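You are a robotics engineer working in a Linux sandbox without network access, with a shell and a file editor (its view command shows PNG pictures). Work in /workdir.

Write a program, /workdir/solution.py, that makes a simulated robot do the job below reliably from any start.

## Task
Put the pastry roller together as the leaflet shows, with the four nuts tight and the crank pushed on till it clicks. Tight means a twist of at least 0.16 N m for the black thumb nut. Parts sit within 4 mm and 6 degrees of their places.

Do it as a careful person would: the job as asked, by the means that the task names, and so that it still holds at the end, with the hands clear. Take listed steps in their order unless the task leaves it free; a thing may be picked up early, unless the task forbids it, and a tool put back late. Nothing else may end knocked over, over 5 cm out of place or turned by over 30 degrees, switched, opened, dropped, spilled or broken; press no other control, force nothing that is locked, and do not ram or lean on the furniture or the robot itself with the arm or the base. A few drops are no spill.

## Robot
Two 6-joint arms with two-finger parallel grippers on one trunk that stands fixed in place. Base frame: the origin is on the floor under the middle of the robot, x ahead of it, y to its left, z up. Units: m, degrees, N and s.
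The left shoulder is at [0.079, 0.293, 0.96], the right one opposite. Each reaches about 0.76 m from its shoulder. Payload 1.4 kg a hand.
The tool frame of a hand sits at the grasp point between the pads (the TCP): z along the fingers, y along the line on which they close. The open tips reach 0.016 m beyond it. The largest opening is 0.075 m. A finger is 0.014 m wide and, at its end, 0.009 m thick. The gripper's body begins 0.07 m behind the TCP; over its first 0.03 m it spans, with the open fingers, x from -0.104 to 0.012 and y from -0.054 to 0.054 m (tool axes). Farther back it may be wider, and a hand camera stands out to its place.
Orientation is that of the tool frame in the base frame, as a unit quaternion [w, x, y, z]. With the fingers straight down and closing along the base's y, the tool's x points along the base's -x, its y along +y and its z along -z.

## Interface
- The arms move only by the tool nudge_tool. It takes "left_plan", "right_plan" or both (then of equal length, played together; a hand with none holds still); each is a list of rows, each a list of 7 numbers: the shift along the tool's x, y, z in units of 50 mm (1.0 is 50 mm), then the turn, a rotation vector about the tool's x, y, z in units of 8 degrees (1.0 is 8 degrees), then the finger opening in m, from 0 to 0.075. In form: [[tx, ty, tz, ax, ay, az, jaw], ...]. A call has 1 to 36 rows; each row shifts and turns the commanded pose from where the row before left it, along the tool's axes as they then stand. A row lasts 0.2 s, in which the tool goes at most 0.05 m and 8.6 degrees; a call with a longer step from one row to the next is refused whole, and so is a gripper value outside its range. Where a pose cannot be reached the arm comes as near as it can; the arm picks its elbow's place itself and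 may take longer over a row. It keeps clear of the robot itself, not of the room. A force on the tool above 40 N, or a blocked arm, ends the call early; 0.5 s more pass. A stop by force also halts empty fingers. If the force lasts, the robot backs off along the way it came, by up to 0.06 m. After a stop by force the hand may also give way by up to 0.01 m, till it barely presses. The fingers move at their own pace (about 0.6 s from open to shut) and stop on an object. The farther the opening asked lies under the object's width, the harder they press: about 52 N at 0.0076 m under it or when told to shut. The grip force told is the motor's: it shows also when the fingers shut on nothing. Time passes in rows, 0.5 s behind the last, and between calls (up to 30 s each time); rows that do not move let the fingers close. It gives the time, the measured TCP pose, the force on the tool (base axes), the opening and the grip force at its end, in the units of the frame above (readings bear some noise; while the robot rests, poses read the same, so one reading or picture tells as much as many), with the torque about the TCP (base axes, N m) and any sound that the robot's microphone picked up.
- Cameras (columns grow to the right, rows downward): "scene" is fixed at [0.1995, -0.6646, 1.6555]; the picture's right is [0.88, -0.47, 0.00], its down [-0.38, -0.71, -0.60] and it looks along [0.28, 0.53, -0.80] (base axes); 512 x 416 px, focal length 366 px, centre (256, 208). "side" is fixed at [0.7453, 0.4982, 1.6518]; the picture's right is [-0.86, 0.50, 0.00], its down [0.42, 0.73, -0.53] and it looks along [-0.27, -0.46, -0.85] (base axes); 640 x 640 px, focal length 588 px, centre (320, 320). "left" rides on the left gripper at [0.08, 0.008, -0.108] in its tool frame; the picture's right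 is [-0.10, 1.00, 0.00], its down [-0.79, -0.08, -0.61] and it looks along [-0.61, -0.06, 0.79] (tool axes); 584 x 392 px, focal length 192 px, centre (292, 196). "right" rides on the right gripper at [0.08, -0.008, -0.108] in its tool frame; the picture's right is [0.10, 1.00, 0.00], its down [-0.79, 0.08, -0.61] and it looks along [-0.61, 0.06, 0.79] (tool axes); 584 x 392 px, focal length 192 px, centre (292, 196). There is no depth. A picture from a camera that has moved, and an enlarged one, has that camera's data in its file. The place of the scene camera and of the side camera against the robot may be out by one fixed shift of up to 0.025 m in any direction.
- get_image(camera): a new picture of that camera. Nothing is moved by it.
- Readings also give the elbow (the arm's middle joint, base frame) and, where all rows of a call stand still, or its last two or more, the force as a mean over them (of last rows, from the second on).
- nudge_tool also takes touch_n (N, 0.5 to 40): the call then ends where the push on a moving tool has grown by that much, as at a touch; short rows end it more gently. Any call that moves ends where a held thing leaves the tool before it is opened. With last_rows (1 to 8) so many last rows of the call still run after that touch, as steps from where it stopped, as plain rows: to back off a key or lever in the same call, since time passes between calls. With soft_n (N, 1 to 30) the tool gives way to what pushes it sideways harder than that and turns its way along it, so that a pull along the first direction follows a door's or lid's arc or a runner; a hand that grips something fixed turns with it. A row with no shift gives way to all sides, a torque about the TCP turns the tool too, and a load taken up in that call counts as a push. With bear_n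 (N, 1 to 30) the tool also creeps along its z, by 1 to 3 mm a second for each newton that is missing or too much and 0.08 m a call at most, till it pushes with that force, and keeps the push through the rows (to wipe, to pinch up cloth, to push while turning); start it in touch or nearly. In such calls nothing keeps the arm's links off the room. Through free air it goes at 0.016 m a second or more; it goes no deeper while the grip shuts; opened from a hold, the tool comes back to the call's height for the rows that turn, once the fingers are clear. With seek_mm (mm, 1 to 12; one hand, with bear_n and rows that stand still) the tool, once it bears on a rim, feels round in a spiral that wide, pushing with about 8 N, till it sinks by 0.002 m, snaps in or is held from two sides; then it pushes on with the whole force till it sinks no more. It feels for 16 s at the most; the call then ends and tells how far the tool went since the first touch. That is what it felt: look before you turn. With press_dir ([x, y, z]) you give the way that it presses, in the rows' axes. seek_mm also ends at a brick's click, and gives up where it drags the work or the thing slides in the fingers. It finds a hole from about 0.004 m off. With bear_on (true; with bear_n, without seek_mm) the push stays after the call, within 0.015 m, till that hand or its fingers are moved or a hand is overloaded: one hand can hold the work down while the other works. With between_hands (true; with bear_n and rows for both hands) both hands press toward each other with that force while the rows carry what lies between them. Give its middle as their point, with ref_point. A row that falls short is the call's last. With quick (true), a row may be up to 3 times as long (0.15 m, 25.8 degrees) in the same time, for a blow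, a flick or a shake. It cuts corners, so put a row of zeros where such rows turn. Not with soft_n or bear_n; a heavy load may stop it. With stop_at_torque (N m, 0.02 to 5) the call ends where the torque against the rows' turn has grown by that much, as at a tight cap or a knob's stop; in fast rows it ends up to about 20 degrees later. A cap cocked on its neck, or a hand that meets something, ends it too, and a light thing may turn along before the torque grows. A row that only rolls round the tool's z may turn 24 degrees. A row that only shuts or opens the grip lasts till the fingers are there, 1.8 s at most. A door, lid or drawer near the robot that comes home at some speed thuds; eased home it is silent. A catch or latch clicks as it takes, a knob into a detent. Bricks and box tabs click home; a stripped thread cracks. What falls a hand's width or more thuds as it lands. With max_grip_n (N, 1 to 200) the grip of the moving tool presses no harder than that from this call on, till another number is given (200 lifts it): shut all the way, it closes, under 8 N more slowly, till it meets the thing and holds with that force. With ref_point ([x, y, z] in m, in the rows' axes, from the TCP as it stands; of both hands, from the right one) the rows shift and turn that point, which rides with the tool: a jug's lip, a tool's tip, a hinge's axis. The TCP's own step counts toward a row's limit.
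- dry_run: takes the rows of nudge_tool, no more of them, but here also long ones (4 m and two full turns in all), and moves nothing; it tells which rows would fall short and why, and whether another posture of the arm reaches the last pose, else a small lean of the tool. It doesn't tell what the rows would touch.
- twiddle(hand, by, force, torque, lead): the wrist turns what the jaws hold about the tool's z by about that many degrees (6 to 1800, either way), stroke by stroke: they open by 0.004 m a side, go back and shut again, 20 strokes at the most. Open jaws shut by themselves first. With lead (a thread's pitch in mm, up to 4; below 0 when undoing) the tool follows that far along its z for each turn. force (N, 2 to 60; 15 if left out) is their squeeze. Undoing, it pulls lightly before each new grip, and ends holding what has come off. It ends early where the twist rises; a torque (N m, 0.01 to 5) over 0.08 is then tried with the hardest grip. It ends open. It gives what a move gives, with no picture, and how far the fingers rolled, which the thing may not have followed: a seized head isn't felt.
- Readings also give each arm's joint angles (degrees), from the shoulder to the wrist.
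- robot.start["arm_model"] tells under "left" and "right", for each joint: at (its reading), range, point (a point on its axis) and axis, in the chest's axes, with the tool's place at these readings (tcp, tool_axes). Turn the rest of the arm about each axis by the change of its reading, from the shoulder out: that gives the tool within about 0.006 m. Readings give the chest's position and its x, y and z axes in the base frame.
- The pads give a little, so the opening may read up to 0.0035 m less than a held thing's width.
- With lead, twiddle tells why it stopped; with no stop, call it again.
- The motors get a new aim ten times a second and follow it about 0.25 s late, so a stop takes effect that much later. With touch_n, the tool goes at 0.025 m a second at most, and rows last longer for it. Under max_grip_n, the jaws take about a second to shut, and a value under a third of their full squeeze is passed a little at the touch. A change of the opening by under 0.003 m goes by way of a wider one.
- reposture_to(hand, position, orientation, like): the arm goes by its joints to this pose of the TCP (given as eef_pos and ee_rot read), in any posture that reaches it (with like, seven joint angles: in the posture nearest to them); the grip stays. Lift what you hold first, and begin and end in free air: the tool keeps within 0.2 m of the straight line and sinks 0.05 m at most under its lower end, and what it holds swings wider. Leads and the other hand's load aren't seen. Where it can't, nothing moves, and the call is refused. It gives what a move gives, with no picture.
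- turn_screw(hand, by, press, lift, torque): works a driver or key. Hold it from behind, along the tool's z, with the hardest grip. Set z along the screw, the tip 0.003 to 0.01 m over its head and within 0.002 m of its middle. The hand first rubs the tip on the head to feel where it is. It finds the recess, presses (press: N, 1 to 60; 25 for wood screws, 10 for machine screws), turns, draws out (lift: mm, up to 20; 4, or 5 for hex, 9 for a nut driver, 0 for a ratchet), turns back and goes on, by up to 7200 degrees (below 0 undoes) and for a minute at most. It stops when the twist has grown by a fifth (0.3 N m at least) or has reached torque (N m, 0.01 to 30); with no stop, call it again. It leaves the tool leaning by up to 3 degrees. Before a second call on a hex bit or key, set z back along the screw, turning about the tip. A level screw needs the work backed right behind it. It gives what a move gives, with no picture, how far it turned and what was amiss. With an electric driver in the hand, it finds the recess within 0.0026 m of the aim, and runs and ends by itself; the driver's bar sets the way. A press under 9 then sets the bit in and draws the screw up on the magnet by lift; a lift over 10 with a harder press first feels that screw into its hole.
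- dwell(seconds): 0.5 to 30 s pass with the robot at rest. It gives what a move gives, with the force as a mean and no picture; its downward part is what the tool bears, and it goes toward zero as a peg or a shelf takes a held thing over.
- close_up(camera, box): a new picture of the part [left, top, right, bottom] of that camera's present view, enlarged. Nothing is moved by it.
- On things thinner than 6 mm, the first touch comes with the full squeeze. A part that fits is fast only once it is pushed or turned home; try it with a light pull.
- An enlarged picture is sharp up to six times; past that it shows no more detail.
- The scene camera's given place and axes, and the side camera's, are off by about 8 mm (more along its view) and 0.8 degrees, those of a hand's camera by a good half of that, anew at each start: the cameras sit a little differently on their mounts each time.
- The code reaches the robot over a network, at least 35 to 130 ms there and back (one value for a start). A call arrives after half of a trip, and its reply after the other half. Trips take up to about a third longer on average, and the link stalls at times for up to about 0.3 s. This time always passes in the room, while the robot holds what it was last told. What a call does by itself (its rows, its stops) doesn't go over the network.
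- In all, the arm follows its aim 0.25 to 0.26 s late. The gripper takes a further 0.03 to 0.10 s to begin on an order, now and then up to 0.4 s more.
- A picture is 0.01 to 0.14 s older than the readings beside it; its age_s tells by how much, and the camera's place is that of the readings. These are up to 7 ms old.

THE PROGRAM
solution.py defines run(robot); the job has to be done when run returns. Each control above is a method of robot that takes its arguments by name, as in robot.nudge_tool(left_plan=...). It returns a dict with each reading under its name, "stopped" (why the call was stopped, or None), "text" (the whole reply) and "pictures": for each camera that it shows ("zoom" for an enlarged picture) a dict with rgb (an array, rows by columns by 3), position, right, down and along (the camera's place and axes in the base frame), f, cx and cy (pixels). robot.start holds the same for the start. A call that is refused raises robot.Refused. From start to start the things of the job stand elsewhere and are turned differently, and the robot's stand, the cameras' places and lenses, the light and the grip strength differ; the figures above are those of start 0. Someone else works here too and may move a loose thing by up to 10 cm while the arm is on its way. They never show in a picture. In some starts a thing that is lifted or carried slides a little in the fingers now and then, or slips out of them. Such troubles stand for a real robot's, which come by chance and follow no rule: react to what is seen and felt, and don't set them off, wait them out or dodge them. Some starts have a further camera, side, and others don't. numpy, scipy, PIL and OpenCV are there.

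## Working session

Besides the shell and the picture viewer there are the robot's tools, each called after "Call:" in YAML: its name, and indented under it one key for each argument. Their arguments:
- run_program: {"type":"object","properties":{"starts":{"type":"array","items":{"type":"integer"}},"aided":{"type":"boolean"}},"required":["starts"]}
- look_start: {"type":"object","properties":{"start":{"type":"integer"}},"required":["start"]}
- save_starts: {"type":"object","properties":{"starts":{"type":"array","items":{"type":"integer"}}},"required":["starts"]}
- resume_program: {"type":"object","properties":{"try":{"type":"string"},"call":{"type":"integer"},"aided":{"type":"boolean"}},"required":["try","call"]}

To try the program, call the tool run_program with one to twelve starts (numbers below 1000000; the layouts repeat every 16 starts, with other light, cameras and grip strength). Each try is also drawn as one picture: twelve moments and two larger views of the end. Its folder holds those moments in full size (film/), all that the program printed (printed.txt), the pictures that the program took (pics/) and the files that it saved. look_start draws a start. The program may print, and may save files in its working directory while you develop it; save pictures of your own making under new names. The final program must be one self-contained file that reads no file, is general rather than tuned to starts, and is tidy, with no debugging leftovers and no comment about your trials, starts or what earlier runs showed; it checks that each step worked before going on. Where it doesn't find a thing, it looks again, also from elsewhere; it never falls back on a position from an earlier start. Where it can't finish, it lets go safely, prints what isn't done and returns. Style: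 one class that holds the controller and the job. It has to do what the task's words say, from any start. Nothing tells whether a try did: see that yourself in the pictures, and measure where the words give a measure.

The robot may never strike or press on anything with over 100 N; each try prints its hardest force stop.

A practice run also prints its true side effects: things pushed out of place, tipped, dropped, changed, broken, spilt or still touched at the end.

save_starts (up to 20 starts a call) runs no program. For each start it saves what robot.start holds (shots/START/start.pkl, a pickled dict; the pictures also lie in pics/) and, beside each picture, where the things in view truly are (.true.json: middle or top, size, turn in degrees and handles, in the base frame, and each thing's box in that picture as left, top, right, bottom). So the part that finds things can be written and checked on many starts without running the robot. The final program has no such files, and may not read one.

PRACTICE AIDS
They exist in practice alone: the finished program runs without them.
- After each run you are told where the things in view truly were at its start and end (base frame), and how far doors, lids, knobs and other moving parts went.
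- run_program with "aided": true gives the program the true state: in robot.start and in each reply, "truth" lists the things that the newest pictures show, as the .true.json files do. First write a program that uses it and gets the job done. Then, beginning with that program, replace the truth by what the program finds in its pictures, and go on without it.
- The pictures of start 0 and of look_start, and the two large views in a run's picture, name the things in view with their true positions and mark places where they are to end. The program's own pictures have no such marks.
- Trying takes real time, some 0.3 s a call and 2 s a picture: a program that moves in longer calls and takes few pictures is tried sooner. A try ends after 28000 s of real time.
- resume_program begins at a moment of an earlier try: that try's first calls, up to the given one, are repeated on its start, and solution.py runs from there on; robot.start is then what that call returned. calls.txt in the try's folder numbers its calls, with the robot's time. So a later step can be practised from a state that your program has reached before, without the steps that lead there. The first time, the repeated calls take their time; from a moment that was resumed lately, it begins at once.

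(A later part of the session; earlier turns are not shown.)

```bash
cd /workdir; cat src/b_shape.py
```

```text
# -------------------------------------------------------------------------------------- shapes
# A shape has edges (point, tangent, the normals of two faces, radius of a rod's outline),
# convex solids, and spots of paint (point, normal, colour).

GREEN, GOLD, WHITE, RED, BLACK, STEEL, RIDGED, TIN = range(8)


def piece(edges=(), solids=(), paint=()):
    return Record(edges=list(edges), solids=list(solids), paint=list(paint))


def join(*pieces):
    return piece(*(sum((getattr(p, key) for p in pieces), []) for key in vars(piece())))


def lines(points, face=EZ, other=None, radius=0.0, step=2.5):
    points, edges = np.array(points, float), []
        count = max(1, round(norm(b - a) / step))
        edges += [np.r_[a + (b - a) * (k + 0.5) / count, unit(b - a), face,
                        face if other is None else other, radius] for k in range(count)]
    return piece(edges)


def rectangle(x0, x1, y0, y1, z, step=2.5):
    return lines([(x0, y0, z), (x1, y0, z), (x1, y1, z), (x0, y1, z), (x0, y0, z)], step=step)


def spokes(axis, count):
    angle = np.arange(count)[:, None] * 2 * np.pi / count
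    return np.roll(np.abs(axis), 1) * np.cos(angle) + np.roll(np.abs(axis), 2) * np.sin(angle)


def ring(centre, face, radius, rim=False):
    return piece([np.r_[centre + radius * d, np.cross(face, d), face, d if rim else face, 0]
                  for d in spokes(face, max(12, round(2.2 * radius)))])


def spots(points, normal, colour):
    return piece(paint=[np.r_[p, normal, colour] for p in points])


def box(low, high, colour=None, step=2.5):
    """A box; its edges are left out if the step is None."""
    ends = np.array([low, high], float)
    pieces = [piece(solids=[np.stack(grid(*ends.T), 1)])]
    for axis in range(3):
        u, v = (axis + 1) % 3, (axis + 2) % 3
        for i, j in zip(*grid((0, 1), (0, 1))) if step else ():
            edge = ends.copy()
            edge[:, u], edge[:, v] = ends[i, u], ends[j, v]
            pieces.append(lines(edge, AXES[u] * (2 * i - 1), AXES[v] * (2 * j - 1), step=step))
        for i in (0, 1) if colour is not None else ():
            where = [[i] if k == axis else (0.15, 0.38, 0.62, 0.85) if extent > 50 else (0.2, 0.8)
                     for k, extent in enumerate(ends[1] - ends[0])]
            pieces.append(spots(ends[0] + np.stack(grid(*where), 1) * (ends[1] - ends[0]),
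                                AXES[axis] * (2 * i - 1), colour))
    return join(*pieces)


def rod(a, b, radius, colour=None, ends=(True, True), step=2.5):
    a, b = np.array(a, float), np.array(b, float)
    axis = unit(b - a)
    around = spokes(axis, 10)
    pieces = [piece(solids=[np.r_[a + radius * around, b + radius * around]])]
    pieces += [lines([a, b], np.zeros(3), radius=r, step=step) for r in (radius, -radius) if step]
    for end, face, drawn in zip((a, b), (-axis, axis), ends):
        if drawn:
            pieces.append(ring(end, face, radius, rim=True))
        if drawn and colour is not None:
            pieces.append(spots(end + 0.7 * radius * around, face, colour))
    if colour is not None:
        pieces += [spots([a + (b - a) * k + radius * d for k in (0.3, 0.7)], d, colour)
                   for d in around]
    return join(*pieces)


def shape(*pieces, rounded=False, **facts):
    whole = join(*pieces)
    edges, paint = np.reshape(whole.edges, (-1, 13)), np.reshape(whole.paint, (-1, 7))
    edges[:, [0, 1, 2, 12]] *= MM
    paint[:, :3] *= MM
    solids = [np.array(corners, float) * MM for corners in whole.solids]
    planes = [np.resize(np.unique(ConvexHull(corners).equations.round(6), axis=0), (12, 4))
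              for corners in solids]
    return Record(edges=edges, paint=paint, solids=solids, planes=np.reshape(planes, (-1, 12, 4)),
                  corners=np.concatenate(solids or [edges[:, :3]]),
                  skin=skin(solids, 7 * MM) if solids else None, rounded=rounded, **facts)


def combined(bodies):
    """The edges and solids of several bodies, each in its pose, as one body."""
    edges = [np.c_[act(pose, body.edges[:, :3]),
                   (body.edges[:, 3:12].reshape(-1, 3) @ pose[:3, :3].T).reshape(-1, 9),
                   body.edges[:, 12]] for body, pose in bodies]
    return Record(edges=np.concatenate(edges), rounded=False,
                  planes=np.concatenate([body.planes @ inv(pose) for body, pose in bodies]))


def skin(solids, step):
    """Points all over the surface of some solids."""
    points = []
    for corners in solids:
        for a, b, c in corners[ConvexHull(corners).simplices]:
            count = int(np.ceil(max(norm(a - b), norm(b - c), norm(c - a)) / step))
            u, v = grid(*[np.linspace(0, 1, count + 1)] * 2)
            points.append((a + np.outer(u, b - a) + np.outer(v, c - a))[u + v < 1.001])
    points = np.concatenate(points)
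    first = np.unique(np.round(points / step), axis=0, return_index=True)[1]
    return np.concatenate([points[first], *solids])


STUDS = [(x, y) for x in (70, -70) for y in (28, -28)]
PLATE_TOP, STUD_TOP = 15, 145
FRAMES = {"pan": (45.2, 110.8), "feed table": (-109.2, -46.3)}


def base_shape():
    pieces = [box((-94.6, -114.8, 2), (94.6, 114.8, PLATE_TOP), step=5),
              spots(zip(*grid((-85, -30, 30, 65), (-102, -20, 20, 102), [PLATE_TOP])), EZ, GREEN)]
    for x, y in STUDS:
        pieces += [rod((x, y, PLATE_TOP), (x, y, STUD_TOP - 1), 3.95, ends=(False, False), step=7),
                   ring(np.array([x, y, STUD_TOP]), EZ, 3)]
    for y0, y1 in FRAMES.values():
        pieces += [rectangle(-58.6, 58.6, y0, y1, 19.8, step=7),
                   rectangle(-56.1, 56.1, y0 + 2.5, y1 - 2.5, 19.8, step=7)]
    arrow = [(-3.5, -105.3), (3.5, -105.3), (3.5, -78.1), (9.4, -78.1), (0, -54.2), (-9.4, -78.1),
             (-3.5, -78.1), (-3.5, -105.3)]
    pieces += [lines([(78.2 + x, y, 16) for x, y in arrow]),
               spots([(78.2, y, 16) for y in range(-98, -62, 5)], EZ, GOLD)]
    return shape(*pieces, anchor=(0, 0, PLATE_TOP, GREEN), period=360, grain=8)


def block_shape(height, colour, grooves):
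    pieces = [box((-11, -40, 0), (11, 40, height), colour)]
    for z, face in ((0, -EZ), (height, EZ)):
        pieces += [ring(np.array([0, y, z]), face, 5) for y in (28, -28)]
        if z in grooves:
            pieces[0].edges = [e for e in pieces[0].edges if abs(e[1]) > 6.6 or e[2] != z]
            pieces += [lines([(-11, y, z), (11, y, z)], face) for y in (6.6, -6.6)]
            pieces += [lines([(11 * side, 6.6 * np.cos(a), z - 6.6 * np.sin(a) * face[2])
                              for a in np.linspace(0, np.pi, 7)], EX * side, face)
                       for side in (1, -1)]
    return shape(*pieces, anchor=(0, 14, height / 2, colour), period=180, grain=4)


def roller_shape(end):
    return shape(rod((-56, 0, 0), (56, 0, 0), 19.4, STEEL),
                 rod((56, 0, 0), (end, 0, 0), 6, ends=(False, True), step=1.2),
                 rod((-84, 0, 0), (-56, 0, 0), 6, ends=(False, False)),
                 rod((-95, 0, 0), (-84, 0, 0), 20.8, WHITE),
                 anchor=(-89.5, 0, 0, RIDGED), period=360, grain=5)


def nut_shape():
    return shape(rod((0, 0, 6), (0, 0, 18), 13.2, BLACK, step=2),
                 rod((0, 0, 0), (0, 0, 6), 8.5, ends=(True, False)),
                 ring(18 * EZ, EZ, 4.3), ring(0 * EZ, -EZ, 4.3),
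                 anchor=(0, 0, 11, BLACK), period=0, grain=3)


def crank_shape():
    return shape(rod((0, 0, 0), (20, 0, 0), 12.8, STEEL), ring(0 * EX, -EX, 6.3),
                 box((14, 11, -8), (20, 58, 8)),
                 rod((30, 50, 0), (58, 50, 0), 11, BLACK, ends=(False, False), step=1.5),
                 rod((20, 50, 0), (65, 50, 0), 8, ends=(False, True), step=None),
                 anchor=(44, 50, 0, BLACK), period=360, grain=4)


def pan_shape():
    walls = [((-54, -27, 0), (54, -24, 25.5)), ((-54, 24, 0), (54, 27, 25.5)),
             ((-54, -27, 0), (-51, 27, 25.5)), ((51, -27, 0), (54, 27, 25.5))]
    outside = box((-53.8, -26.8, 0.5), (53.8, 26.8, 25), GOLD)
    rim = np.array([(-51, -24, 25), (51, -24, 25), (51, 24, 25), (-51, 24, 25), (-51, -24, 25)])
    return shape(piece(outside.edges, paint=outside.paint),
                 *[lines([a, b], EZ, np.cross(EZ, unit(b - a))) for a, b in zip(rim, rim[1:])],
                 *[box(low, high, step=None) for low, high in walls],
                 rounded=True, anchor=(0, 0, 13, GOLD), period=180, grain=5)


def feed_table_shape():
    return shape(box((-54, -27, 0), (-51, 27, 94), step=4), box((51, -27, 0), (54, 27, 94), step=4),
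                 box((-51, -27, 76), (51, 27, 79), STEEL, step=4),
                 anchor=(0, 0, 79, STEEL), period=180, grain=6)


TRAY, TRAY_RIM, TRAY_FLOOR = np.array([168.5, 134.5, 0]), 13.5, 4


def tray_shape():
    quarter, angle = grid(np.arange(4), (0.01, 30, 60, 89.99))
    outs = turn(Z, 90 * quarter + angle)[:, :3, 0]
    middles, pieces = np.sign(outs) * (TRAY - 18), []
    for k in range(len(outs)):
        middle, out = middles[[k - 1, k]], outs[[k - 1, k]]
        rim, inner, foot = middle + 18 * out + TRAY_RIM * EZ, middle + 15 * out, middle + 14 * out
        face = unit(out.sum(0))
        pieces += [lines(rim, EZ, face, step=8), lines(inner + TRAY_RIM * EZ, EZ, -face, step=8),
                   lines(foot, face, -EZ, step=8),
                   spots(np.linspace(*rim - 1.5 * out, 2 + int(norm(rim[1] - rim[0]) / 15)), EZ, TIN),
                   piece(solids=[np.r_[rim, foot, inner + TRAY_RIM * EZ, foot - 3 * out]])]
    return shape(*pieces, rounded=True)


SHAPES = {"base": base_shape(), "tray": tray_shape(),
          "cradle": shape(*[box((x - 7, -15, -21), (x + 7, 15, 4), step=None) for x in (68, -68)]),
          "riser": block_shape(40, GREEN, ()),
          "lower bearing": block_shape(20, GOLD, (20,)),
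          "middle bearing": block_shape(40, WHITE, (0, 40)),
          "cap": block_shape(20, RED, (0,)),
          "long roller": roller_shape(100), "short roller": roller_shape(82),
          "nut": nut_shape(), "pan": pan_shape(), "feed table": feed_table_shape(),
          "crank": crank_shape()}
BLOCKS = ("riser", "lower bearing", "middle bearing", "cap")


def rests(kind):
    """The ways in which a part can lie on the table, each with the turns that set it upright."""
    if "roller" in kind:
        return [(shift(z=25 * MM), 0)]
    if kind == "crank":
        return [(shift(z=13 * MM) @ turn(X, angle), 0) for angle in (-2, 182)]
    ways = [(np.eye(4), 0), (turn(X, 90), 1), (turn(X, 180), 2), (turn(Y, 90), 2)]
    if kind in FRAMES:
        ways.insert(1, (ways.pop()[0], 1))
    if kind in ("riser", "middle bearing"):
        del ways[2]
    if kind == "nut":
        del ways[3]
    return [(shift(z=-act(way, SHAPES[kind].corners)[:, 2].min()) @ way, turns) for way, turns in ways]


# The outline of a finger as the hand's camera sees it; y counts from the pad.
FINGER_OUTLINE = [(7, 21.6, -44.4), (7, 17.7, -35), (7, 13.3, -24.5), (7, 8.3, -12.5),
                  (7, 7.2, -8.9), (7, 5.6, 0.2), (7, 4.2, 8.3), (7, 2.6, 16.8), (7, 0.1, 16),
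                  (-3.9, 0.3, 17.6), (-7.5, 0.2, 13.1), (-11.5, 0.2, 8.6), (-17.1, 0.2, 2.7),
                  (-23.8, 0.6, -5.2), (-30.7, 1.2, -12.2), (-38.7, 1.7, -21.4), (-43.9, 2.1, -26.9)]
# Its sections: z, the x of its back, its thickness.
FINGER_SECTIONS = [(16, -7, 9), (-14, -37, 9.5), (-60, -104, 27)]
FINGER = shape(*[piece(solids=[[(x, y, z) for z, back, thick in FINGER_SECTIONS[k:k + 2]
                                for x in (7, back) for y in (0, thick)]]) for k in (0, 1)])
PALM = shape(box((-104, -54, -100), (12, 54, -60), step=None),
             rod((-44, 0, -260), (-44, 0, -100), 42, ends=(False, False), step=None),
             box((68, -24, -132), (101, 24, -98), step=None),
             box((0, -15, -150), (68, 15, -112), step=None))
PALM_SKIN = np.r_[skin(PALM.solids, 18 * MM),
                  np.stack(grid(np.linspace(-104, 12, 18), np.linspace(-54, 54, 17), [-59]), 1) * MM]


def finger_poses(gap):
    return [np.diag([1, side, 1, 1]) @ shift(y=gap / 2) for side in (1, -1)]


def hand_skin(gap):
    shut = np.r_[PALM_SKIN, FINGER.skin, FINGER.skin * [1, -1, 1]]
    sides = np.repeat([0, 0.5, -0.5], [len(PALM_SKIN), len(FINGER.skin), len(FINGER.skin)])
    return shut + np.multiply.outer(gap, np.outer(sides, EY))


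def fingers_shape(gap):
    return shape(*[lines((np.array(FINGER_OUTLINE) + [0, gap / MM / 2, 0]) * [1, side, 1],
                         np.array([0.6, 0, -0.8]), step=1.5) for side in (1, -1)])


# ------------------------------------------------------------------------------ holds and seats

PAD = 9 * MM                                 # from the TCP to the middle of the finger tips


def block_grips(height):
    return [(X, 22, grid([0], (0, 14, -14, 28, -28), height - np.array([15, 12, 8, 4.5, 1, -1.5]))),
            (Z, height, grid((0, 4.5, -4.5), (15, -15, 31, -31), [height / 2]))]


# How a part can be held: its axis along which the fingers close, its width there, and where.
GRIPS = {"riser": block_grips(40), "middle bearing": block_grips(40),
         "lower bearing": block_grips(20), "cap": block_grips(20),
         "long roller": [(Y, 38.8, grid((-3, 12, -18), [0], [0]))],
         "short roller": [(Y, 38.8, grid((-3, 12, -18), [0], [0]))],
         "nut": [(Y, 27.6, grid([0], [0], (8, 11.5, 14, 17, 19.5)))],
         "pan": [(Y, 54, grid((0, 20, -20, 38, -38), [0], (12, 17, 22))),
                 (Y, 3, grid((0, 20, -20, 36, -36), (25.5, -25.5), (16, 22)))],
         "feed table": [(Y, 54, grid((0, 20, -20), [0], [77])),
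                        (X, 3, grid((52.5, -52.5), (0, 14, -14), (91, 94)))],
         "crank": [(X, 51, grid([39.5], (50, 53), (0, 3))), (X, 20, grid([10], [0], (2, 5))),
                   (Y, 25.6, grid([3.5], [0], [2]))]}


def holds(kind, lying):
    """The tool's poses in a part's frame that hold it from above if it lies in one of the given
    poses, with their widths and costs."""
    poses, widths, costs = [], [], []
    for axis, width, points in GRIPS[kind]:
        points = np.stack(points, 1) * MM
        index, flip, pitch = grid(np.arange(len(points)), (0, 180), np.arange(0, 360, 7.5))
        frame = (turn(Z, 90), np.eye(4), turn(X, 90))[axis]
        poses.append(shift(*points[index].T) @ frame @ turn(Z, flip) @ turn(Y, pitch) @ shift(z=-PAD))
        widths.append(np.full(len(index), width * MM))
        depths = (act(lying, SHAPES[kind].corners)[..., 2:].max(1) - act(lying, points)[..., 2]).max(0)
        costs.append(norm((points[index] - SHAPES[kind].skin.mean(0))[:, :2], axis=1) / 0.015
                     + 6 * ramp(depths[index], 4.5 * MM, -1.5 * MM) + ramp(depths[index], 12 * MM, 4.5 * MM))
    poses, widths, costs = map(np.concatenate, (poses, widths, costs))
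    tools = lying[:, None] @ poses
    usable = ((tools[..., 2, 2] < -0.55) & (np.abs(tools[..., 2, 1]) < 0.3)).any(0)
    if "roller" in kind:
        usable &= poses[:, 2, 2] < 0
    return Record(poses=poses[usable], widths=widths[usable], costs=costs[usable])


def spins(kind):
    """The turns of a round part in its own frame that leave it as it is."""
    if "roller" in kind:
        return turn(X, np.arange(0, 360, 7.5))
    return turn(Z, np.arange(0, 360, 15) if kind == "nut" else [0])


def twins(kind):
    """All the turns of a part in its own frame that leave it as it is."""
    return turn(Z, [0, 180]) if kind in (*BLOCKS, *FRAMES) else spins(kind)


def seat(kind, x, y, z):
    """A part's place on the base (mm).

    It has all the part's poses there, its way in, the distance at which the part meets a rim if
    it is off, its play at that rim, how far it may sink by itself, and the poses in which it may
    be found after that.
    """
    poses, way_in, rim, play, drop = twins(kind), (STUD_TOP + 8 - z) * EZ, STUD_TOP - z, 2.4, 0
    if kind in BLOCKS:
        drop = min(32, 134 - z)
    elif kind in FRAMES:
        way_in, rim, drop = 20 * EZ, 7, 45
    elif "roller" in kind:
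        way_in, rim = way_in + 10 * EZ, 19
    landings = shift(z=np.arange(0, (8 if kind == "nut" else drop) + 3, 6) * MM)
    if kind == "crank":
        poses, way_in, rim, play = turn(X, np.arange(0, 360, 7.5)), 26 * EX, 13, 1.4
        landings = poses[::2]
    pose = shift(x * MM, y * MM, z * MM)
    return Record(kind=kind, pose=pose, poses=pose @ poses, way_in=way_in * MM, rim=rim * MM,
                  play=play * MM, drop=drop * MM, landings=pose @ landings)


NUTS = [seat("nut", x, y, 135) for x, y in STUDS]
# The first nut of each cap is tried again once the second one is tight.
LEAFLET = [*[seat("riser", x, 0, 15) for x in (70, -70)],
           *[seat("lower bearing", x, 0, 55) for x in (70, -70)], seat("long roller", 0, 0, 75),
           *[seat("middle bearing", x, 0, 75) for x in (70, -70)], seat("short roller", 0, 0, 115),
           *[seat("cap", x, 0, 115) for x in (70, -70)], *NUTS, *NUTS[::2],
           seat("pan", 0, 78, 15), seat("feed table", 0, -77.7, 15), seat("crank", 84, 0, 75)]
```

```bash
cd /workdir; sed -n 1,330p src/d_ctl.py
```

```text
# ------------------------------------------------------------------------------- the workplace

TABLE = 0.74                                 # first guess; the base's own height corrects it
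BENCH = (0.15, 0.78, -0.68, 0.70)            # where parts are looked for: x0, x1, y0, y1
CELL, MAP_CORNER, MAP_SIZE = 2 * MM, np.array([-0.2, -0.9]), (580, 900)
MARGINS = np.array([1.5, 5, 12, 24]) * MM    # the grades of clearance
PACES = np.array([10, 10, 15, 25, 38]) * MM    # the length of a row at each of them
TRUNK = shape(box((-100, -420, 0), (160, 420, 863), step=None),
              *[rod((60, y, 0), (60, y, 1000), 52, step=None) for y in (300, -300)])
# The robot itself keeps these balls around its hand (x, y, z, radius) off a box around its trunk.
GUARD_BALLS = np.array([(x, y * side, z, radius) for side in (1, -1) for x, y, z, radius in (
    (2, 56, -32, 41), (-15, 38, -87, 55), (-116, 63, -66, 30), (87, 6, -147, 42))]) * MM
GUARD_BOX = np.array([0.132, 0.42, 0.87])
KIT = {"cap": 2, "lower bearing": 2, "riser": 2, "pan": 1, "middle bearing": 2, "short roller": 2,
       "crank": 1, "nut": 4, "feed table": 1}    # both rollers look like the short one from afar
LIKELY, FOUND, SURE = 0.3, 0.36, 0.55        # merits of a part that is found in pictures
HOVER = 0.045 * EZ                           # from where a lying part is approached
LIFT = shift(*np.outer(HOVER, [0, 1]))
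SEAT_ROOM, STAND_ROOM = 10 * MM, 20 * MM     # how far the fingers open to let go
DETOUR = 16                                  # the cost above which a regrasp is considered
STRAIN = 30                                  # the cost above which a far part is drawn nearer
STROKE, STROKE_STEP = 210, 3                 # the longest turn of a nut in one grip, and its steps
THREAD, NUT_GAP = 1.25 * MM, 44 * MM
TIGHT = 0.36                                 # N m as read; well over the 0.16 N m that are asked for
NO_BLOCKS = np.zeros((0, 12, 4))


class Setback(Exception):
    """A step did not work out; the thing, if one is named, has to be looked for anew."""

    def __init__(self, message, thing=None):
        super().__init__(message)
        self.thing = thing


def thing_at(kind, pose):
    """A thing in the workplace.

    Once it is built in, its seat is its pose in the base's frame; it is home when that is checked.
    """
    return Record(kind=kind, body=SHAPES[kind], pose=pose, seat=None, home=False, misses=0,
                  regrasps=0, astray=False, missing=False)


def centre_of(thing):
    return act(thing.pose, thing.body.skin).mean(0)


def resting(thing):
    """The way in which a thing lies, and the turns that set it upright."""
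    return max(rests(thing.kind), key=lambda way: abs(way[0][2, :3] @ thing.pose[2, :3] + 0.01))


def map_cells(points):
    """Where points lie in a map of the workplace."""
    cells = ((points[..., :2] - MAP_CORNER) / CELL + 0.5).astype(int)
    return cells[..., 0].clip(0, MAP_SIZE[0] - 1), cells[..., 1].clip(0, MAP_SIZE[1] - 1)


class Assembler:
    """The controller of both arms and the job that they do."""

    def __init__(self, robot):
        self.robot = robot
        count = len(ARM_ERRORS)
        self.state = np.r_[np.zeros(2 * count), 0.42, 0, TABLE, 0]
        self.doubt = np.diag(np.r_[ARM_ERRORS, ARM_ERRORS, 0.3, 0.3, 0.03, 90] ** 2)
        self.arms = [Record(name=name, slots=slice(k * count, (k + 1) * count), way=np.zeros(6),
                            stickiness=np.full(6, 0.9), jaw=0.075, load=None, grip=None, mount=None, white=np.ones(3))
                     for k, name in enumerate(SIDE)]
        self.base = thing_at("base", None)
        self.base.missing = True
        self.things, self.dice = [], np.random.default_rng(0)
        self.far, self.level, self.clicked = 0.62, None, False
        self.read(robot.start)
        for arm in self.arms:
            arm.aim = arm.q

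    # -------------------------------------------------------------------------------- the arms

    def read(self, reply):
        self.reply = reply
        self.clicked |= "snap" in str(reply.get("heard"))
        for arm in self.arms:
            a, mirror = reply[arm.name + "_joint angles"], -SIDE[arm.name]
            arm.q = np.array([mirror * a[0], a[1], a[3], a[4], mirror * (a[5] - 90), mirror * a[6]])
            arm.gap = reply[arm.name + "_finger_gap"]

    def pose(self, arm, q=None):
        return true_pose(arm.name, arm.q if q is None else q, self.state[arm.slots])

    def joints(self, arm, pose):
        return true_joints(arm.name, pose, self.state[arm.slots])

    def send(self, arm, aims, **options):
        """Plays a row for each of the aims, or more if it is far; tells whether all of them ran."""
        aims = np.r_[[arm.aim], aims]
        poses = forward(arm.name, aims)[0]
        length, angle = apart(poses[:-1], poses[1:])
        aims = np.concatenate([np.linspace(a, b, 2 + int(excess))[1:] for a, b, excess
                               in zip(aims, aims[1:], np.maximum(length / 0.046, angle / 8))])
        for part in np.split(aims, range(36, len(aims), 36)):
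            poses = forward(arm.name, np.r_[[arm.aim], part])[0]
            rows = untwist(inv(poses[:-1]) @ poses[1:]) / np.repeat([0.05, 8], 3)
            plan = [[*row, float(arm.jaw)] for row in rows.tolist()]
            try:
                self.read(self.robot.nudge_tool(**{arm.name + "_plan": plan}, **options))
            except self.robot.Refused as refusal:
                raise Setback(f"a move was refused ({refusal})") from refusal
            arm.aim = part[-1]
            if self.reply["stopped"] or "out of reach" in self.reply["text"]:
                if not self.reply["stopped"]:
                    self.relax(arm)
                arm.aim, arm.way = arm.q, np.zeros(6)
                return False
        return True

    def relax(self, arm):
        """Takes back an aim that the arm could not reach."""
        position, orientation, like = (self.reply[arm.name + key]
                                       for key in ("_eef_pos", "_ee_rot", "_joint angles"))
        with suppress(self.robot.Refused):
            self.read(self.robot.reposture_to(hand=arm.name, position=position,
                                              orientation=orientation, like=like))

    @staticmethod
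    def lag(arm, q):
        return friction(q) * arm.stickiness * arm.way

    def follow(self, arm, path, pace=0.035, rest=0, **options):
        """Moves along a path of joint angles at a pace (m a row), leading the joints' friction."""
        path = np.array(path)
        tools = forward(arm.name, path)[0]
        length, angle = apart(tools[:-1], tools[1:])
        pace = np.broadcast_to(pace, len(path))[1:]
        clock = np.r_[0, np.cumsum(np.maximum(length / pace, angle / np.minimum(6.3, 400 * pace)))]
        ticks = np.linspace(0, clock[-1], int(np.ceil(clock[-1] + 1e-6)) + 1)[1:]
        if len(ticks) > 3:
            ticks = np.r_[ticks[:-1], clock[-1] - 0.3, clock[-1]]
        rows = np.stack([np.interp(ticks, clock, joint) for joint in path.T], 1)
        offset = arm.aim - path[0] - self.lag(arm, path[0])
        aims, turning = [], path[0]
        for q in rows:
            moves = (q - turning) * arm.way > 0
            moves |= np.abs(q - turning) > 0.07
            arm.way = np.where(moves, np.sign(q - turning), arm.way)
            turning = np.where(moves, q, turning)
            aims.append(turning + offset + self.lag(arm, turning))
        aims = np.clip(aims + aims[-1:] * rest, JOINT_LOW - OVERRUN, JOINT_HIGH + OVERRUN)
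        return self.send(arm, aims, **options)

    def reach(self, arm, poses):
        """Joint angles for some poses; the tool leans outward where it has to."""
        swing, leans = self.joints(arm, poses)[:, 0], np.arange(0, 30, 0.5)[:, None]
        leaning = turn(Z, swing) @ turn(Y, -leans) @ turn(Z, -swing) @ poses
        leaning[..., :3, 3] = origin(poses)
        q = self.joints(arm, leaning)
        best = (slack(q).clip(None, 0) - 0.1 * leans).argmax(0)
        return q[best, np.arange(len(poses))].clip(JOINT_LOW, JOINT_HIGH)

    def straight(self, arm, start, goal):
        distance, angle = apart(start, goal)
        count = 2 + int(max(distance / 0.005, angle / 2))
        return np.r_[[self.joints(arm, start)],
                     self.reach(arm, between(start, goal, np.linspace(0, 1, count)[1:]))]

    def legs(self, arm, poses):
        return np.concatenate([self.straight(arm, a, b) for a, b in zip(poses, poses[1:])])

    def glide(self, arm, goal, pace=0.015, start=None, **options):
        """Moves the tool along a straight line."""
        start = self.pose(arm) if start is None else start
        return self.follow(arm, self.straight(arm, start, goal), pace, **options)

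    def settle(self, arm, goal, within, way=np.zeros(3), tries=4):
        """Corrects the tool's pose in free air till the readings agree with the goal; a joint that
        turns back shows by its overshoot how much friction it has."""
        for _ in range(tries):
            before = arm.way
            if miss(self.pose(arm), goal, way) < within or not self.glide(arm, goal):
                break
            overshoot = (arm.q - self.reach(arm, goal[None])[0]) * (arm.way - before) / 2
            arm.stickiness = np.clip(arm.stickiness - 0.25 * overshoot / friction(arm.q), 0.4, 1.25)

    def set_jaws(self, arm, opening):
        arm.jaw = opening
        self.send(arm, np.tile(arm.aim, (2 + int(abs(opening - arm.gap) / 0.03), 1)))

    # ----------------------------------------------------------------------------- clear paths

    def standing(self, without=None):
        return [t for t in self.things
                if t is not without and not any(t is arm.load for arm in self.arms)]

    def relief(self, floor=0.025, without=None):
        """Height maps of the workplace, one for each grade of clearance."""
        standing = self.standing(without)
        bodies = [(t.body, t.pose) for t in standing] + [(TRUNK, np.eye(4))]
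        solids = [act(pose, corners) for body, pose in bodies for corners in body.solids]
        heights = np.zeros(MAP_SIZE, np.float32)
        for corners in sorted(solids, key=lambda c: c[:, 2].max()):
            cells = np.round((corners[:, 1::-1] - MAP_CORNER[::-1]) / CELL * 16).astype(np.int32)
            cv2.fillConvexPoly(heights, cv2.convexHull(cells), float(corners[:, 2].max()), shift=4)
        # Beyond the farthest part stand other things, the tall leaflet among them.
        self.far = max([self.far] + [act(t.pose, t.body.corners)[:, 0].max() for t in standing])
        beyond = MAP_CORNER[0] + CELL * np.arange(MAP_SIZE[0])[:, None] - self.far - 0.025
        heights = np.maximum(heights, self.table() + np.maximum(
            0.16 if self.level is None else floor, np.where(beyond > 0, 2.5 * beyond, -1)))
        discs = [cv2.getStructuringElement(cv2.MORPH_ELLIPSE, (2 * int(m / CELL) + 1,) * 2)
                 for m in MARGINS]
        return np.stack([cv2.dilate(heights.astype(np.float32), disc) + margin
                         for disc, margin in zip(discs, MARGINS)], -1)

    def table(self):
        return self.state[-2]

    @staticmethod
    def sunk(relief, points):
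        """How deep a cloud of points lies in each of the height maps."""
        return (relief[map_cells(points)] - points[..., 2:]).max(-2)

    def shortfall(self, arm, relief, q, gap, load=None):
        """How much higher hand, forearm and load (points in the tool's frame) have to be for
        each grade of clearance."""
        read, elbow, wrist = forward(arm.name, q)
        forearm = wrist[..., None, :] + np.linspace(0, 0.8, 18)[:, None] * (elbow - wrist)[..., None, :]
        hand = act(self.pose(arm, q), hand_skin(gap) if load is None else np.r_[hand_skin(gap), load])
        rims = self.table() + 0.014 - hand[..., :len(PALM_SKIN), 2].min(-1, keepdims=True)
        beyond = np.abs(act(read, GUARD_BALLS[:, :3])) - GUARD_BOX
        overhang = (GUARD_BALLS[:, 3:] + MARGINS) ** 2 - (beyond[..., :2].clip(0) ** 2).sum(-1)[..., None]
        guard = np.where(overhang > 0, np.sqrt(np.abs(overhang)) - beyond[..., 2:], -1).max(-2)
        return np.maximum(np.maximum(self.sunk(relief, hand), np.maximum(guard, rims)),
                          self.sunk(relief, forearm - 0.035 * EZ)[..., [2, 2, 3, 3]])

    def clearance(self, *arguments):
        """How many of the margins are kept; 0 is a collision."""
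        return (self.shortfall(*arguments) < 0).sum(-1)

    def load_skin(self, arm):
        return None if arm.load is None else act(arm.grip, arm.load.body.skin)

    def route(self, arm, goal, relief):
        """The lowest clear path to the goal's joint angles, and the clearance along it."""
        gap, load = max(arm.gap, arm.jaw), self.load_skin(arm)
        ends, best = to_polar(np.array([arm.q, goal])), (-np.inf, None, None)
        reach = UPPER_ARM + FOREARM - 0.004
        for rise, pull in zip(*grid((-1, 0, 0.03, 0.06, 0.1, 0.15, 0.21), (0, 0.06))):
            vias = ends - [0, pull, 0, 0, 0, 0]
            vias[:, 2] = np.maximum(vias[:, 2], min(0.38, ends[:, 2].max() + rise))
            vias[:, 1] = np.clip(vias[:, 1], 0.14, np.sqrt(reach ** 2 - vias[:, 2] ** 2))
            corners = [ends[0], *(vias if rise >= 0 or pull else []), ends[1]]
            path = [ends[:1]]
            for a, b in zip(corners, corners[1:]):
                count = 1 + int(norm((b - a) * [0.008, 1, 1, 0.004, 0.004, 0.002]) / 0.011)
                path.append(np.linspace(a, b, count + 1)[1:])
            limits = np.minimum(JOINT_LOW, arm.q), np.maximum(JOINT_HIGH, arm.q)
            path = np.clip(from_polar(np.concatenate(path)), *limits)
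            grades = self.clearance(arm, relief, path, gap, load)
            places = origin(self.pose(arm, path))
            wanted = np.minimum(*(grades[k] + norm(places - places[k], axis=1) // 0.035
                                  for k in (0, -1))).clip(0, len(MARGINS))
            merit = -np.sum(np.maximum(0, wanted - grades) * np.where(grades, 1, 100))
            if merit > best[0]:
                best = merit, path, grades
            if merit == 0:
                break
        return best[1:] if best[0] > -100 else (None, None)

    def travel(self, arm, goal, relief=None):
        """Takes the arm to the goal's joint angles, the other one being out of the way."""
        for other in self.arms:
            if other is not arm and np.abs(other.q - self.rest_joints(other)).max() > 12:
                self.drive(other, self.rest_joints(other), self.relief())
        return self.drive(arm, goal, self.relief() if relief is None else relief)

    def drive(self, arm, goal, relief):
        path, grades = self.route(arm, goal, relief)
        if path is None or not self.follow(arm, path, PACES[grades], rest=1):
            return False
        if arm.load is None:
            arm.aim = (arm.aim + arm.q + self.lag(arm, arm.q)) / 2
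        return True

    @staticmethod
    def rest_joints(arm):
        return np.array([50 * SIDE[arm.name], -10, 112, 74, 0, 0])

    # -------------------------------------------------------------------------------- pictures

    def photo(self, arm, box=None):
        """A picture of the arm's camera, enlarged to the box if one is given."""
        reply = (self.robot.get_image(camera=arm.name) if box is None else
                 self.robot.close_up(camera=arm.name, box=[float(b) for b in box]))
        data = next(iter(reply["pictures"].values()))
        rgb = np.asarray(data["rgb"])
        picture = Record(arm=arm, q=arm.q, gap=arm.gap, rgb=rgb, f=data["f"], white=arm.white,
                         centre=np.array([data["cx"], data["cy"]]) - 0.5, colours=None,
                         smooth=cv2.GaussianBlur(rgb.astype(np.float32), (0, 0), 0.7))
        if arm.mount is None:
            camera = shift(*data["position"])
            camera[:3, :3] = np.c_[data["right"], data["down"], data["along"]]
            arm.mount = twist(untwist(inv(forward(arm.name, arm.q)[0]) @ camera))
            arm.f, arm.size = picture.f, rgb.shape[1::-1]
        return self.register(picture)

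    def register(self, picture):
        """Places a picture by the present calibration."""
        picture.tool = self.pose(picture.arm, picture.q)
        picture.pose = picture.tool @ picture.arm.mount
        picture.blocks = np.concatenate([planes_at(PALM, picture.tool)[:2]] + [
            planes_at(FINGER, picture.tool @ finger) for finger in finger_poses(picture.gap)]
            + [TRUNK.planes[:1]])
        return picture

    def photo_of(self, arm, points, border=0.02):
        """A picture enlarged to just show the points with a border around them."""
        size = np.array(arm.size)
        camera = Record(pose=self.pose(arm) @ arm.mount, f=arm.f, centre=size / 2)
        padded = points[:, None] + border * np.r_[AXES, -AXES]
        pixels = project(camera, padded.reshape(-1, 3)).clip(0, size)
        half = size / 2 * np.clip((np.ptp(pixels, axis=0) / size).max(), 1 / 6, 1)
        middle = np.clip((pixels.min(0) + pixels.max(0)) / 2, half, size - half)
        return self.photo(arm, np.r_[middle - half, middle + half] if half[0] < 0.48 * size[0] else None)

    def viewpoints(self, arm, target, distance, relief):
        """Yields joint angles from which the camera looks down on the target, best first."""
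        yaw, pitch, roll, farther = grid(np.arange(-120, 121, 15), np.arange(-40, 51, 7.5),
                                         (-30, -20, -10, 0, 10, 20, 30), (1, 1.2))
        sight = np.array([-0.19, 0, 0.98])
        tools = (shift(*target) @ hanging(yaw, pitch, roll)
```

```bash
cd /workdir; sed -n 330,610p src/d_ctl.py
```

```text
        tools = (shift(*target) @ hanging(yaw, pitch, roll)
                 @ shift(*(-origin(arm.mount) - np.outer(farther * distance, sight)).T))
        q = self.joints(arm, tools)
        slant = np.degrees(np.arccos(-tools[:, 2, :3] @ sight))
        cost = (0.7 * np.abs(slant - 15) + 0.2 * np.abs(yaw) + 0.2 * np.abs(roll) + 40 * farther
                + 0.05 * np.abs(q - arm.q).max(1))
        usable = np.flatnonzero(slack(q) > 3)
        for k in usable[np.argsort(cost[usable])][:400]:
            if self.clearance(arm, relief, q[k], max(arm.gap, arm.jaw), self.load_skin(arm)) > 3:
                yield q[k], cost[k]

    def look_at(self, arm, target, distance, unlike=()):
        """Brings the camera over the target, in a posture unlike the given ones."""
        relief = self.relief()
        views = self.viewpoints(arm, target, distance, relief)
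        if len(unlike):
            views = sorted(views, key=lambda view: view[1] - min(
                min(50, norm((view[0] - q) * [1, 1, 1, 1, 1, 0.5])) for q in unlike))
        return any(self.travel(arm, q, relief) for (q, _), _ in zip(views, range(4)))

    # ----------------------------------------------------------------------------- calibration

    def calibrate_mount(self, arm):
        """Finds the camera's place on the hand from the fingers, and its colour cast."""
        picture = self.photo(arm, (146, 150, 438, 346))
        picture.blocks, fingers = NO_BLOCKS, fingers_shape(arm.gap)
        doubt = spread(np.array([4, 4, 8]), 0.3, inv(arm.mount))
        starts = arm.mount[:3, :3] @ np.array(grid((-6, 0, 6), (-6, 0, 6), (-6, 6))) * MM
        best = max((fit(fingers, start, [picture], doubt, (3, 1.5, 0.7, 0.3), mean=picture.tool)
                    for start in picture.tool @ shift(*starts)), key=lambda found: found.score)
        if best.score > 0.5:
            arm.mount = inv(best.pose) @ picture.pose
        backs = np.stack(grid([7 * MM], (arm.gap / 2 + 6 * MM) * np.array([1, -1]),
                              np.linspace(-35, -15, 20) * MM), 1)
        grey = np.median(sample(picture.smooth, project(picture, act(best.pose, backs))[None])[0], 0)
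        arm.white = (grey / grey.mean()).astype(np.float32)
        return best.score > 0.5

    def base_pose(self, state):
        return shift(*np.moveaxis(state[..., -4:-1], -1, 0)) @ turn(Z, state[..., -1])

    def sight_base(self, pictures, widths=(3, 1.5, 0.7, 0.4), start=None, least=0.3):
        """Fits the base in pictures from one posture and updates the calibration with that.

        Gives the fit, with the base's pose as the hand has to take it in this posture.
        """
        arm, q = pictures[0].arm, pictures[0].q
        tool, base = self.register(pictures[0]).tool, self.base_pose(self.state)
        for picture in pictures[1:]:
            self.register(picture)
        nudges = np.r_[ARM_ERRORS, ARM_ERRORS, MM, MM, MM, 1] * 0.01
        states = self.state + np.diag(nudges)
        seen = inv(base) @ tool @ inv(true_pose(arm.name, q, states[:, arm.slots]))
        slopes = untwist(seen @ self.base_pose(states)).T / nudges
        wobble = slopes[:, arm.slots][:, -6:]
        self.doubt[-4:, -4:] += np.diag([0.2 * MM, 0.2 * MM, 0, 0.05]) ** 2
        doubt = slopes @ self.doubt @ slopes.T + wobble @ spread(0.8, 0.15) @ wobble.T
        built = [t for t in self.things if t.home and t.kind in BLOCKS]
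        body = combined([(self.base.body, np.eye(4))] + [(t.body, t.seat) for t in built])
        found = fit(body, base if start is None else start, pictures, doubt, widths,
                    self.blocks(self.base, *built), base)
        found.good = found.score > least and found.share > 0.03
        if not found.good:
            found.pose = base
            return found
        gain = self.doubt @ slopes.T @ inv(doubt)
        left = inv(inv(doubt) + found.information) + spread(0.2, 0.03)
        self.state = self.state + gain @ untwist(inv(base) @ found.pose)
        self.doubt = self.doubt - gain @ (doubt - left) @ gain.T
        self.base.pose = self.base_pose(self.state)
        for thing in self.things:
            if thing.home:
                thing.pose = self.base.pose @ thing.seat
        found.pose = self.pose(arm, q) @ inv(tool) @ found.pose
        return found

    def find_base(self, arm):
        """Searches for the base from several places; gives the picture that shows it."""
        body, rest = self.base.body, shift(z=self.table())
        known = [] if self.base.pose is None else [self.base.pose]
        for place in known + [shift(0.42, y * SIDE[arm.name]) @ rest for y in (0.12, -0.1, 0.35)]:
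            self.look_at(arm, origin(place), 0.42)
            for glimpse in known + sweep(body, rest, self.photo(arm), BENCH, 1):
                if norm(origin(glimpse - place)) > 0.04:
                    self.look_at(arm, origin(glimpse), 0.42)
                picture = self.photo_of(arm, act(glimpse, body.corners), 0.05)
                for start in sweep(body, rest, picture, around(glimpse, 0.1), 2):
                    state, doubt = self.state.copy(), self.doubt.copy()
                    if self.base.missing:
                        self.state[-4:-2], self.state[-1] = origin(start)[:2], heading(start)
                        self.doubt[-4:, -4:] += np.diag([0.05, 0.05, 0, 20]) ** 2
                    if self.sight_base([picture], (10, 7, 4, 2, 1), start, 0.38).good:
                        self.base.missing = False
                        return picture
                    self.state, self.doubt = state, doubt
        raise Setback("the base was not found", self.base)

    def calibrate(self):
        """Has each arm look at the base in several postures."""
        prior, pictures = self.doubt.copy(), []
        for arm in self.arms[::-1]:
            self.set_jaws(arm, 0.075)
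            self.photo(arm)
            self.look_at(arm, (0.42, 0.12 * SIDE[arm.name], self.table()), 0.42)
            self.calibrate_mount(arm)
            own = [self.find_base(arm)]
            for _ in range(4):
                self.look_at(arm, origin(self.base.pose) + 0.04 * EZ, 0.34, [picture.q for picture in own])
                own.append(self.photo_of(arm, act(self.base.pose, self.base.body.corners)))
                self.sight_base(own[-1:], (10, 6, 3, 1.5, 0.7))
            pictures += own
        self.doubt = prior
        for picture in pictures:
            self.sight_base([picture])
        self.things.append(self.base)

    # ----------------------------------------------------------------------- finding the parts

    def blocks(self, thing, *excepted):
        """The solids of the other things that may hide this one."""
        others = [(arm.load, self.pose(arm) @ arm.grip) for arm in self.arms if arm.load is not None]
        others += [(t, t.pose) for t in self.standing() if t.kind not in ("tray", "cradle")]
        return np.concatenate([NO_BLOCKS] + [
            planes_at(t.body, pose) for t, pose in others if norm(origin(pose - thing.pose)) < 0.25
            and not any(t is other for other in (thing, *excepted))])

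    def judge(self, thing, pictures, doubt):
        """Rates a supposed part by all the pictures, and takes its pose from the clearest one."""
        total, weights, clearest, start = 0.0, 0.0, 0.0, thing.pose
        for picture in pictures:
            if in_view(picture, act(start, thing.body.corners)).mean() < 0.45:
                continue
            blocks = self.blocks(thing)
            found = fit(thing.body, start, [picture], spread(*doubt, start), (4, 2.5, 1.5, 0.8), blocks)
            merit = found.score * (0.5 + 0.5 * colour_match(thing.body, found.pose, picture, blocks))
            total, weights = total + merit * found.share ** 2, weights + found.share ** 2
            clearness = merit * found.share * picture.f / norm(origin(picture.pose - start)) ** 0.5
            if clearness > clearest:
                thing.pose, clearest = found.pose, clearness
        thing.merit = total / (weights + 0.25)
        return thing

    @staticmethod
    def overlaps(thing, others):
        body = thing.body
        core = act(thing.pose, 0.75 * body.skin + 0.25 * body.skin.mean(0))
        width = np.ptp(body.corners, axis=0)[:2].min()
        return any(norm(centre_of(other) - centre_of(thing)) < 0.8 * width if other.kind == thing.kind else
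                   (planes_at(other.body, other.pose) @ np.c_[core, np.ones(len(core))].T
                    < 2 * MM).all(1).any(0).mean() > 0.15 for other in others)

    def search(self, kind, count, pictures, area=BENCH, astray=False):
        """The likeliest parts of a kind that the pictures show besides the known things.

        Parts that have gone astray may lie on any side, and aslant on top of something.
        """
        body, tried, chosen = SHAPES[kind], [], []
        doubt = np.array([(7, 7, 7), (6, 6, 6)] if astray else [(7, 7, 2.5), (1, 1, 5)])
        for rest, _ in rests(kind)[:None if astray else 1]:
            for picture in pictures:
                for start in sweep(body, shift(z=self.table() + 2 * MM) @ rest, picture, area, count + 1):
                    found = fit(body, start, [picture], spread(*doubt, start), (4, 2.5, 1.5, 0.8))
                    thing = thing_at(kind, found.pose)
                    if found.score < 0.42 or self.overlaps(thing, self.things + [
                            t for t in chosen if t.merit > SURE and not astray]):
                        continue
                    tried.append(self.judge(thing, pictures, doubt))
                    chosen = []
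                    for thing in sorted(tried, key=lambda t: -t.merit):
                        if thing.merit > LIKELY and not self.overlaps(thing, chosen):
                            chosen.append(thing)
                if sum(thing.merit > SURE for thing in chosen) >= count:
                    break
        return chosen[:count]

    def find_trays(self, pictures):
        """Finds the trays as grey rectangles on the table."""
        step, yaws, scores = 5 * MM, np.arange(-90, 90, 3), []
        xs, ys = (np.arange(0, size * CELL, step) + corner for size, corner in zip(MAP_SIZE, MAP_CORNER))
        points = np.stack(grid(xs, ys, [self.table() + TRAY_RIM * MM]), 1)
        grey = sum(in_view(picture, points).reshape(len(xs), -1) * (sample(
            colour_maps(picture)[TIN], project(picture, points).reshape(len(xs), -1, 2)) - 0.5)
            for picture in pictures).clip(-0.5, 0.5)
        around_middle = np.stack(grid(*[np.arange(-50, 51) * step] * 2, [0]), 1)
        for yaw in yaws:
            beyond = (np.abs(act(turn(Z, -yaw), around_middle)) - TRAY * MM)[:, :2].max(1)
            rim = np.where(np.abs(beyond) < 0.025, -np.sign(beyond), 0).reshape(101, 101)
            scores.append(cv2.filter2D(grey, -1, rim / np.abs(rim).sum()))
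        scores = np.array(scores) * ((xs > BENCH[0]) & (xs < BENCH[1]))[:, None]
        for _ in range(2):
            k, i, j = np.unravel_index(scores.argmax(), scores.shape)
            if scores[k, i, j] > 0.25:
                tray = thing_at("tray", shift(xs[i], ys[j], self.table()) @ turn(Z, yaws[k]))
                tray.pose = fit(tray.body, tray.pose, pictures, spread(np.array([5, 5, 0.01]), np.array(
                    [0.01, 0.01, 2])), (5, 3.5, 2.5), self.blocks(tray)).pose
                self.things.append(tray)
            scores[:, np.hypot(xs[:, None] - xs[i], ys - ys[j]) < 0.3] = 0

    def loose(self, *kinds):
        return [t for t in self.things if t.kind in kinds and t.seat is None]

    def nearer_arm(self, point):
        return self.arms[int(point[1] < 0)]

    def name_roller(self, roller):
        """Tells from a close look which way round a roller lies, and how long its shaft is."""
        arm = self.nearer_arm(origin(roller.pose))
        self.look_at(arm, origin(roller.pose), 0.27)
        picture = self.photo_of(arm, act(roller.pose, roller.body.corners), 0.03)
        roller.pose = max((locate(roller.body, pose, picture, spread(np.array([7, 5, 3]), 2), NO_BLOCKS)
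                           for pose in roller.pose @ turn(Z, [0, 180])), key=lambda f: f.merit).pose
        stub = shape(rod((85, 0, 0), (100, 0, 0), 6, ends=(False, True), step=1))
        roller.stub = fit(stub, roller.pose, [picture], spread(0.7, 0.3), (1.2, 0.7)).score

    def overview(self, offset=0.0):
        """Pictures that cover the whole bench."""
        pictures = []
        for x, y in ((0.29, 0.2), (0.29, 0.47), (0.46, 0.47), (0.63, 0.47), (0.63, 0.2), (0.46, 0.2),
                     (0.29, -0.07), (0.29, -0.33), (0.46, -0.33), (0.63, -0.33), (0.63, -0.07), (0.46, -0.07)):
            arm = self.nearer_arm((x, y))
            if self.look_at(arm, (x, y + origin(self.base.pose)[1] + offset, self.table()), 0.4):
                pictures.append(self.photo(arm, (146, 0, 438, 196)))
        return pictures

    def survey(self):
        """Finds the parts and the trays, and marks the level ground between them."""
        pictures = []
        for offset in (0, 0.09, -0.09):
            pictures = self.overview(offset) + pictures
            for kind, count in KIT.items():
                if len(self.loose(kind)) < count:
                    self.things += self.search(kind, count - len(self.loose(kind)), pictures)
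            if len(self.loose(*KIT)) == sum(KIT.values()):
                break
        else:
            raise Setback("some of the parts were not found")
        self.find_trays(pictures)
        for thing in self.loose(*KIT):
            thing.pose = shift(z=-self.footing(thing)) @ thing.pose
        self.far, level = 0.0, np.zeros(MAP_SIZE, np.uint8)
        bounds = self.loose("base", "tray") if len(self.loose("tray")) == 2 else self.things
        corners = np.concatenate([act(t.pose, t.body.corners) for t in bounds])[:, 1::-1]
        cells = np.round((corners - MAP_CORNER[::-1]) / CELL).astype(np.int32)
        self.level = cv2.fillConvexPoly(level, cv2.convexHull(cells), 1) > 0
        rollers = self.loose("short roller")
        for roller in rollers:
            self.name_roller(roller)
            self.things.append(thing_at("cradle", roller.pose))
        longer = max(rollers, key=lambda roller: roller.stub)
        longer.kind, longer.body = "long roller", SHAPES["long roller"]

    def find_near(self, kind, guesses):
        """Looks closely for a part at some guesses and around the first; gives the likeliest."""
        spot, pictures = np.r_[origin(guesses[0])[:2], self.table() + 0.03], []
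        arm = self.nearer_arm(spot)
        for _ in range(3):
            if self.look_at(arm, spot, 0.33, [picture.q for picture in pictures]):
                pictures.append(self.photo_of(arm, spot[None], 0.14))
        found = [self.judge(thing_at(kind, pose), pictures, (6, 5)) for pose in guesses]
        found = [t for t in found if not self.overlaps(t, self.things)]
        found += self.search(kind, 1, pictures, around(guesses[0], 0.2), astray=True)
        found = sorted((t for t in found if t.merit > FOUND), key=lambda t: -t.merit)[:1]
        for t in found:
            t.pose = fit(t.body, t.pose, pictures, spread(8, 6), (4, 2.5, 1.5), self.blocks(t)).pose
        return found

    def refind(self, thing, guesses=()):
        """Looks for a part that was moved or dropped: at some guesses, around its last place, and
        then everywhere."""
        self.things = [t for t in self.things if t is not thing]
        found = self.find_near(thing.kind, [thing.pose, *guesses])
        area = BENCH[0], self.far + 0.04, *BENCH[2:]
        for offset in (0, 0.09):
            if all(t.merit < FOUND + 0.1 for t in found):
                for glimpse in self.search(thing.kind, 3, self.overview(offset), area, astray=True):
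                    if all(t.merit < SURE for t in found):
                        found += self.find_near(thing.kind, [glimpse.pose])
        self.things.append(thing)
        if found:
            thing.pose = max(found, key=lambda t: t.merit).pose
            thing.missing, thing.astray = False, True
```

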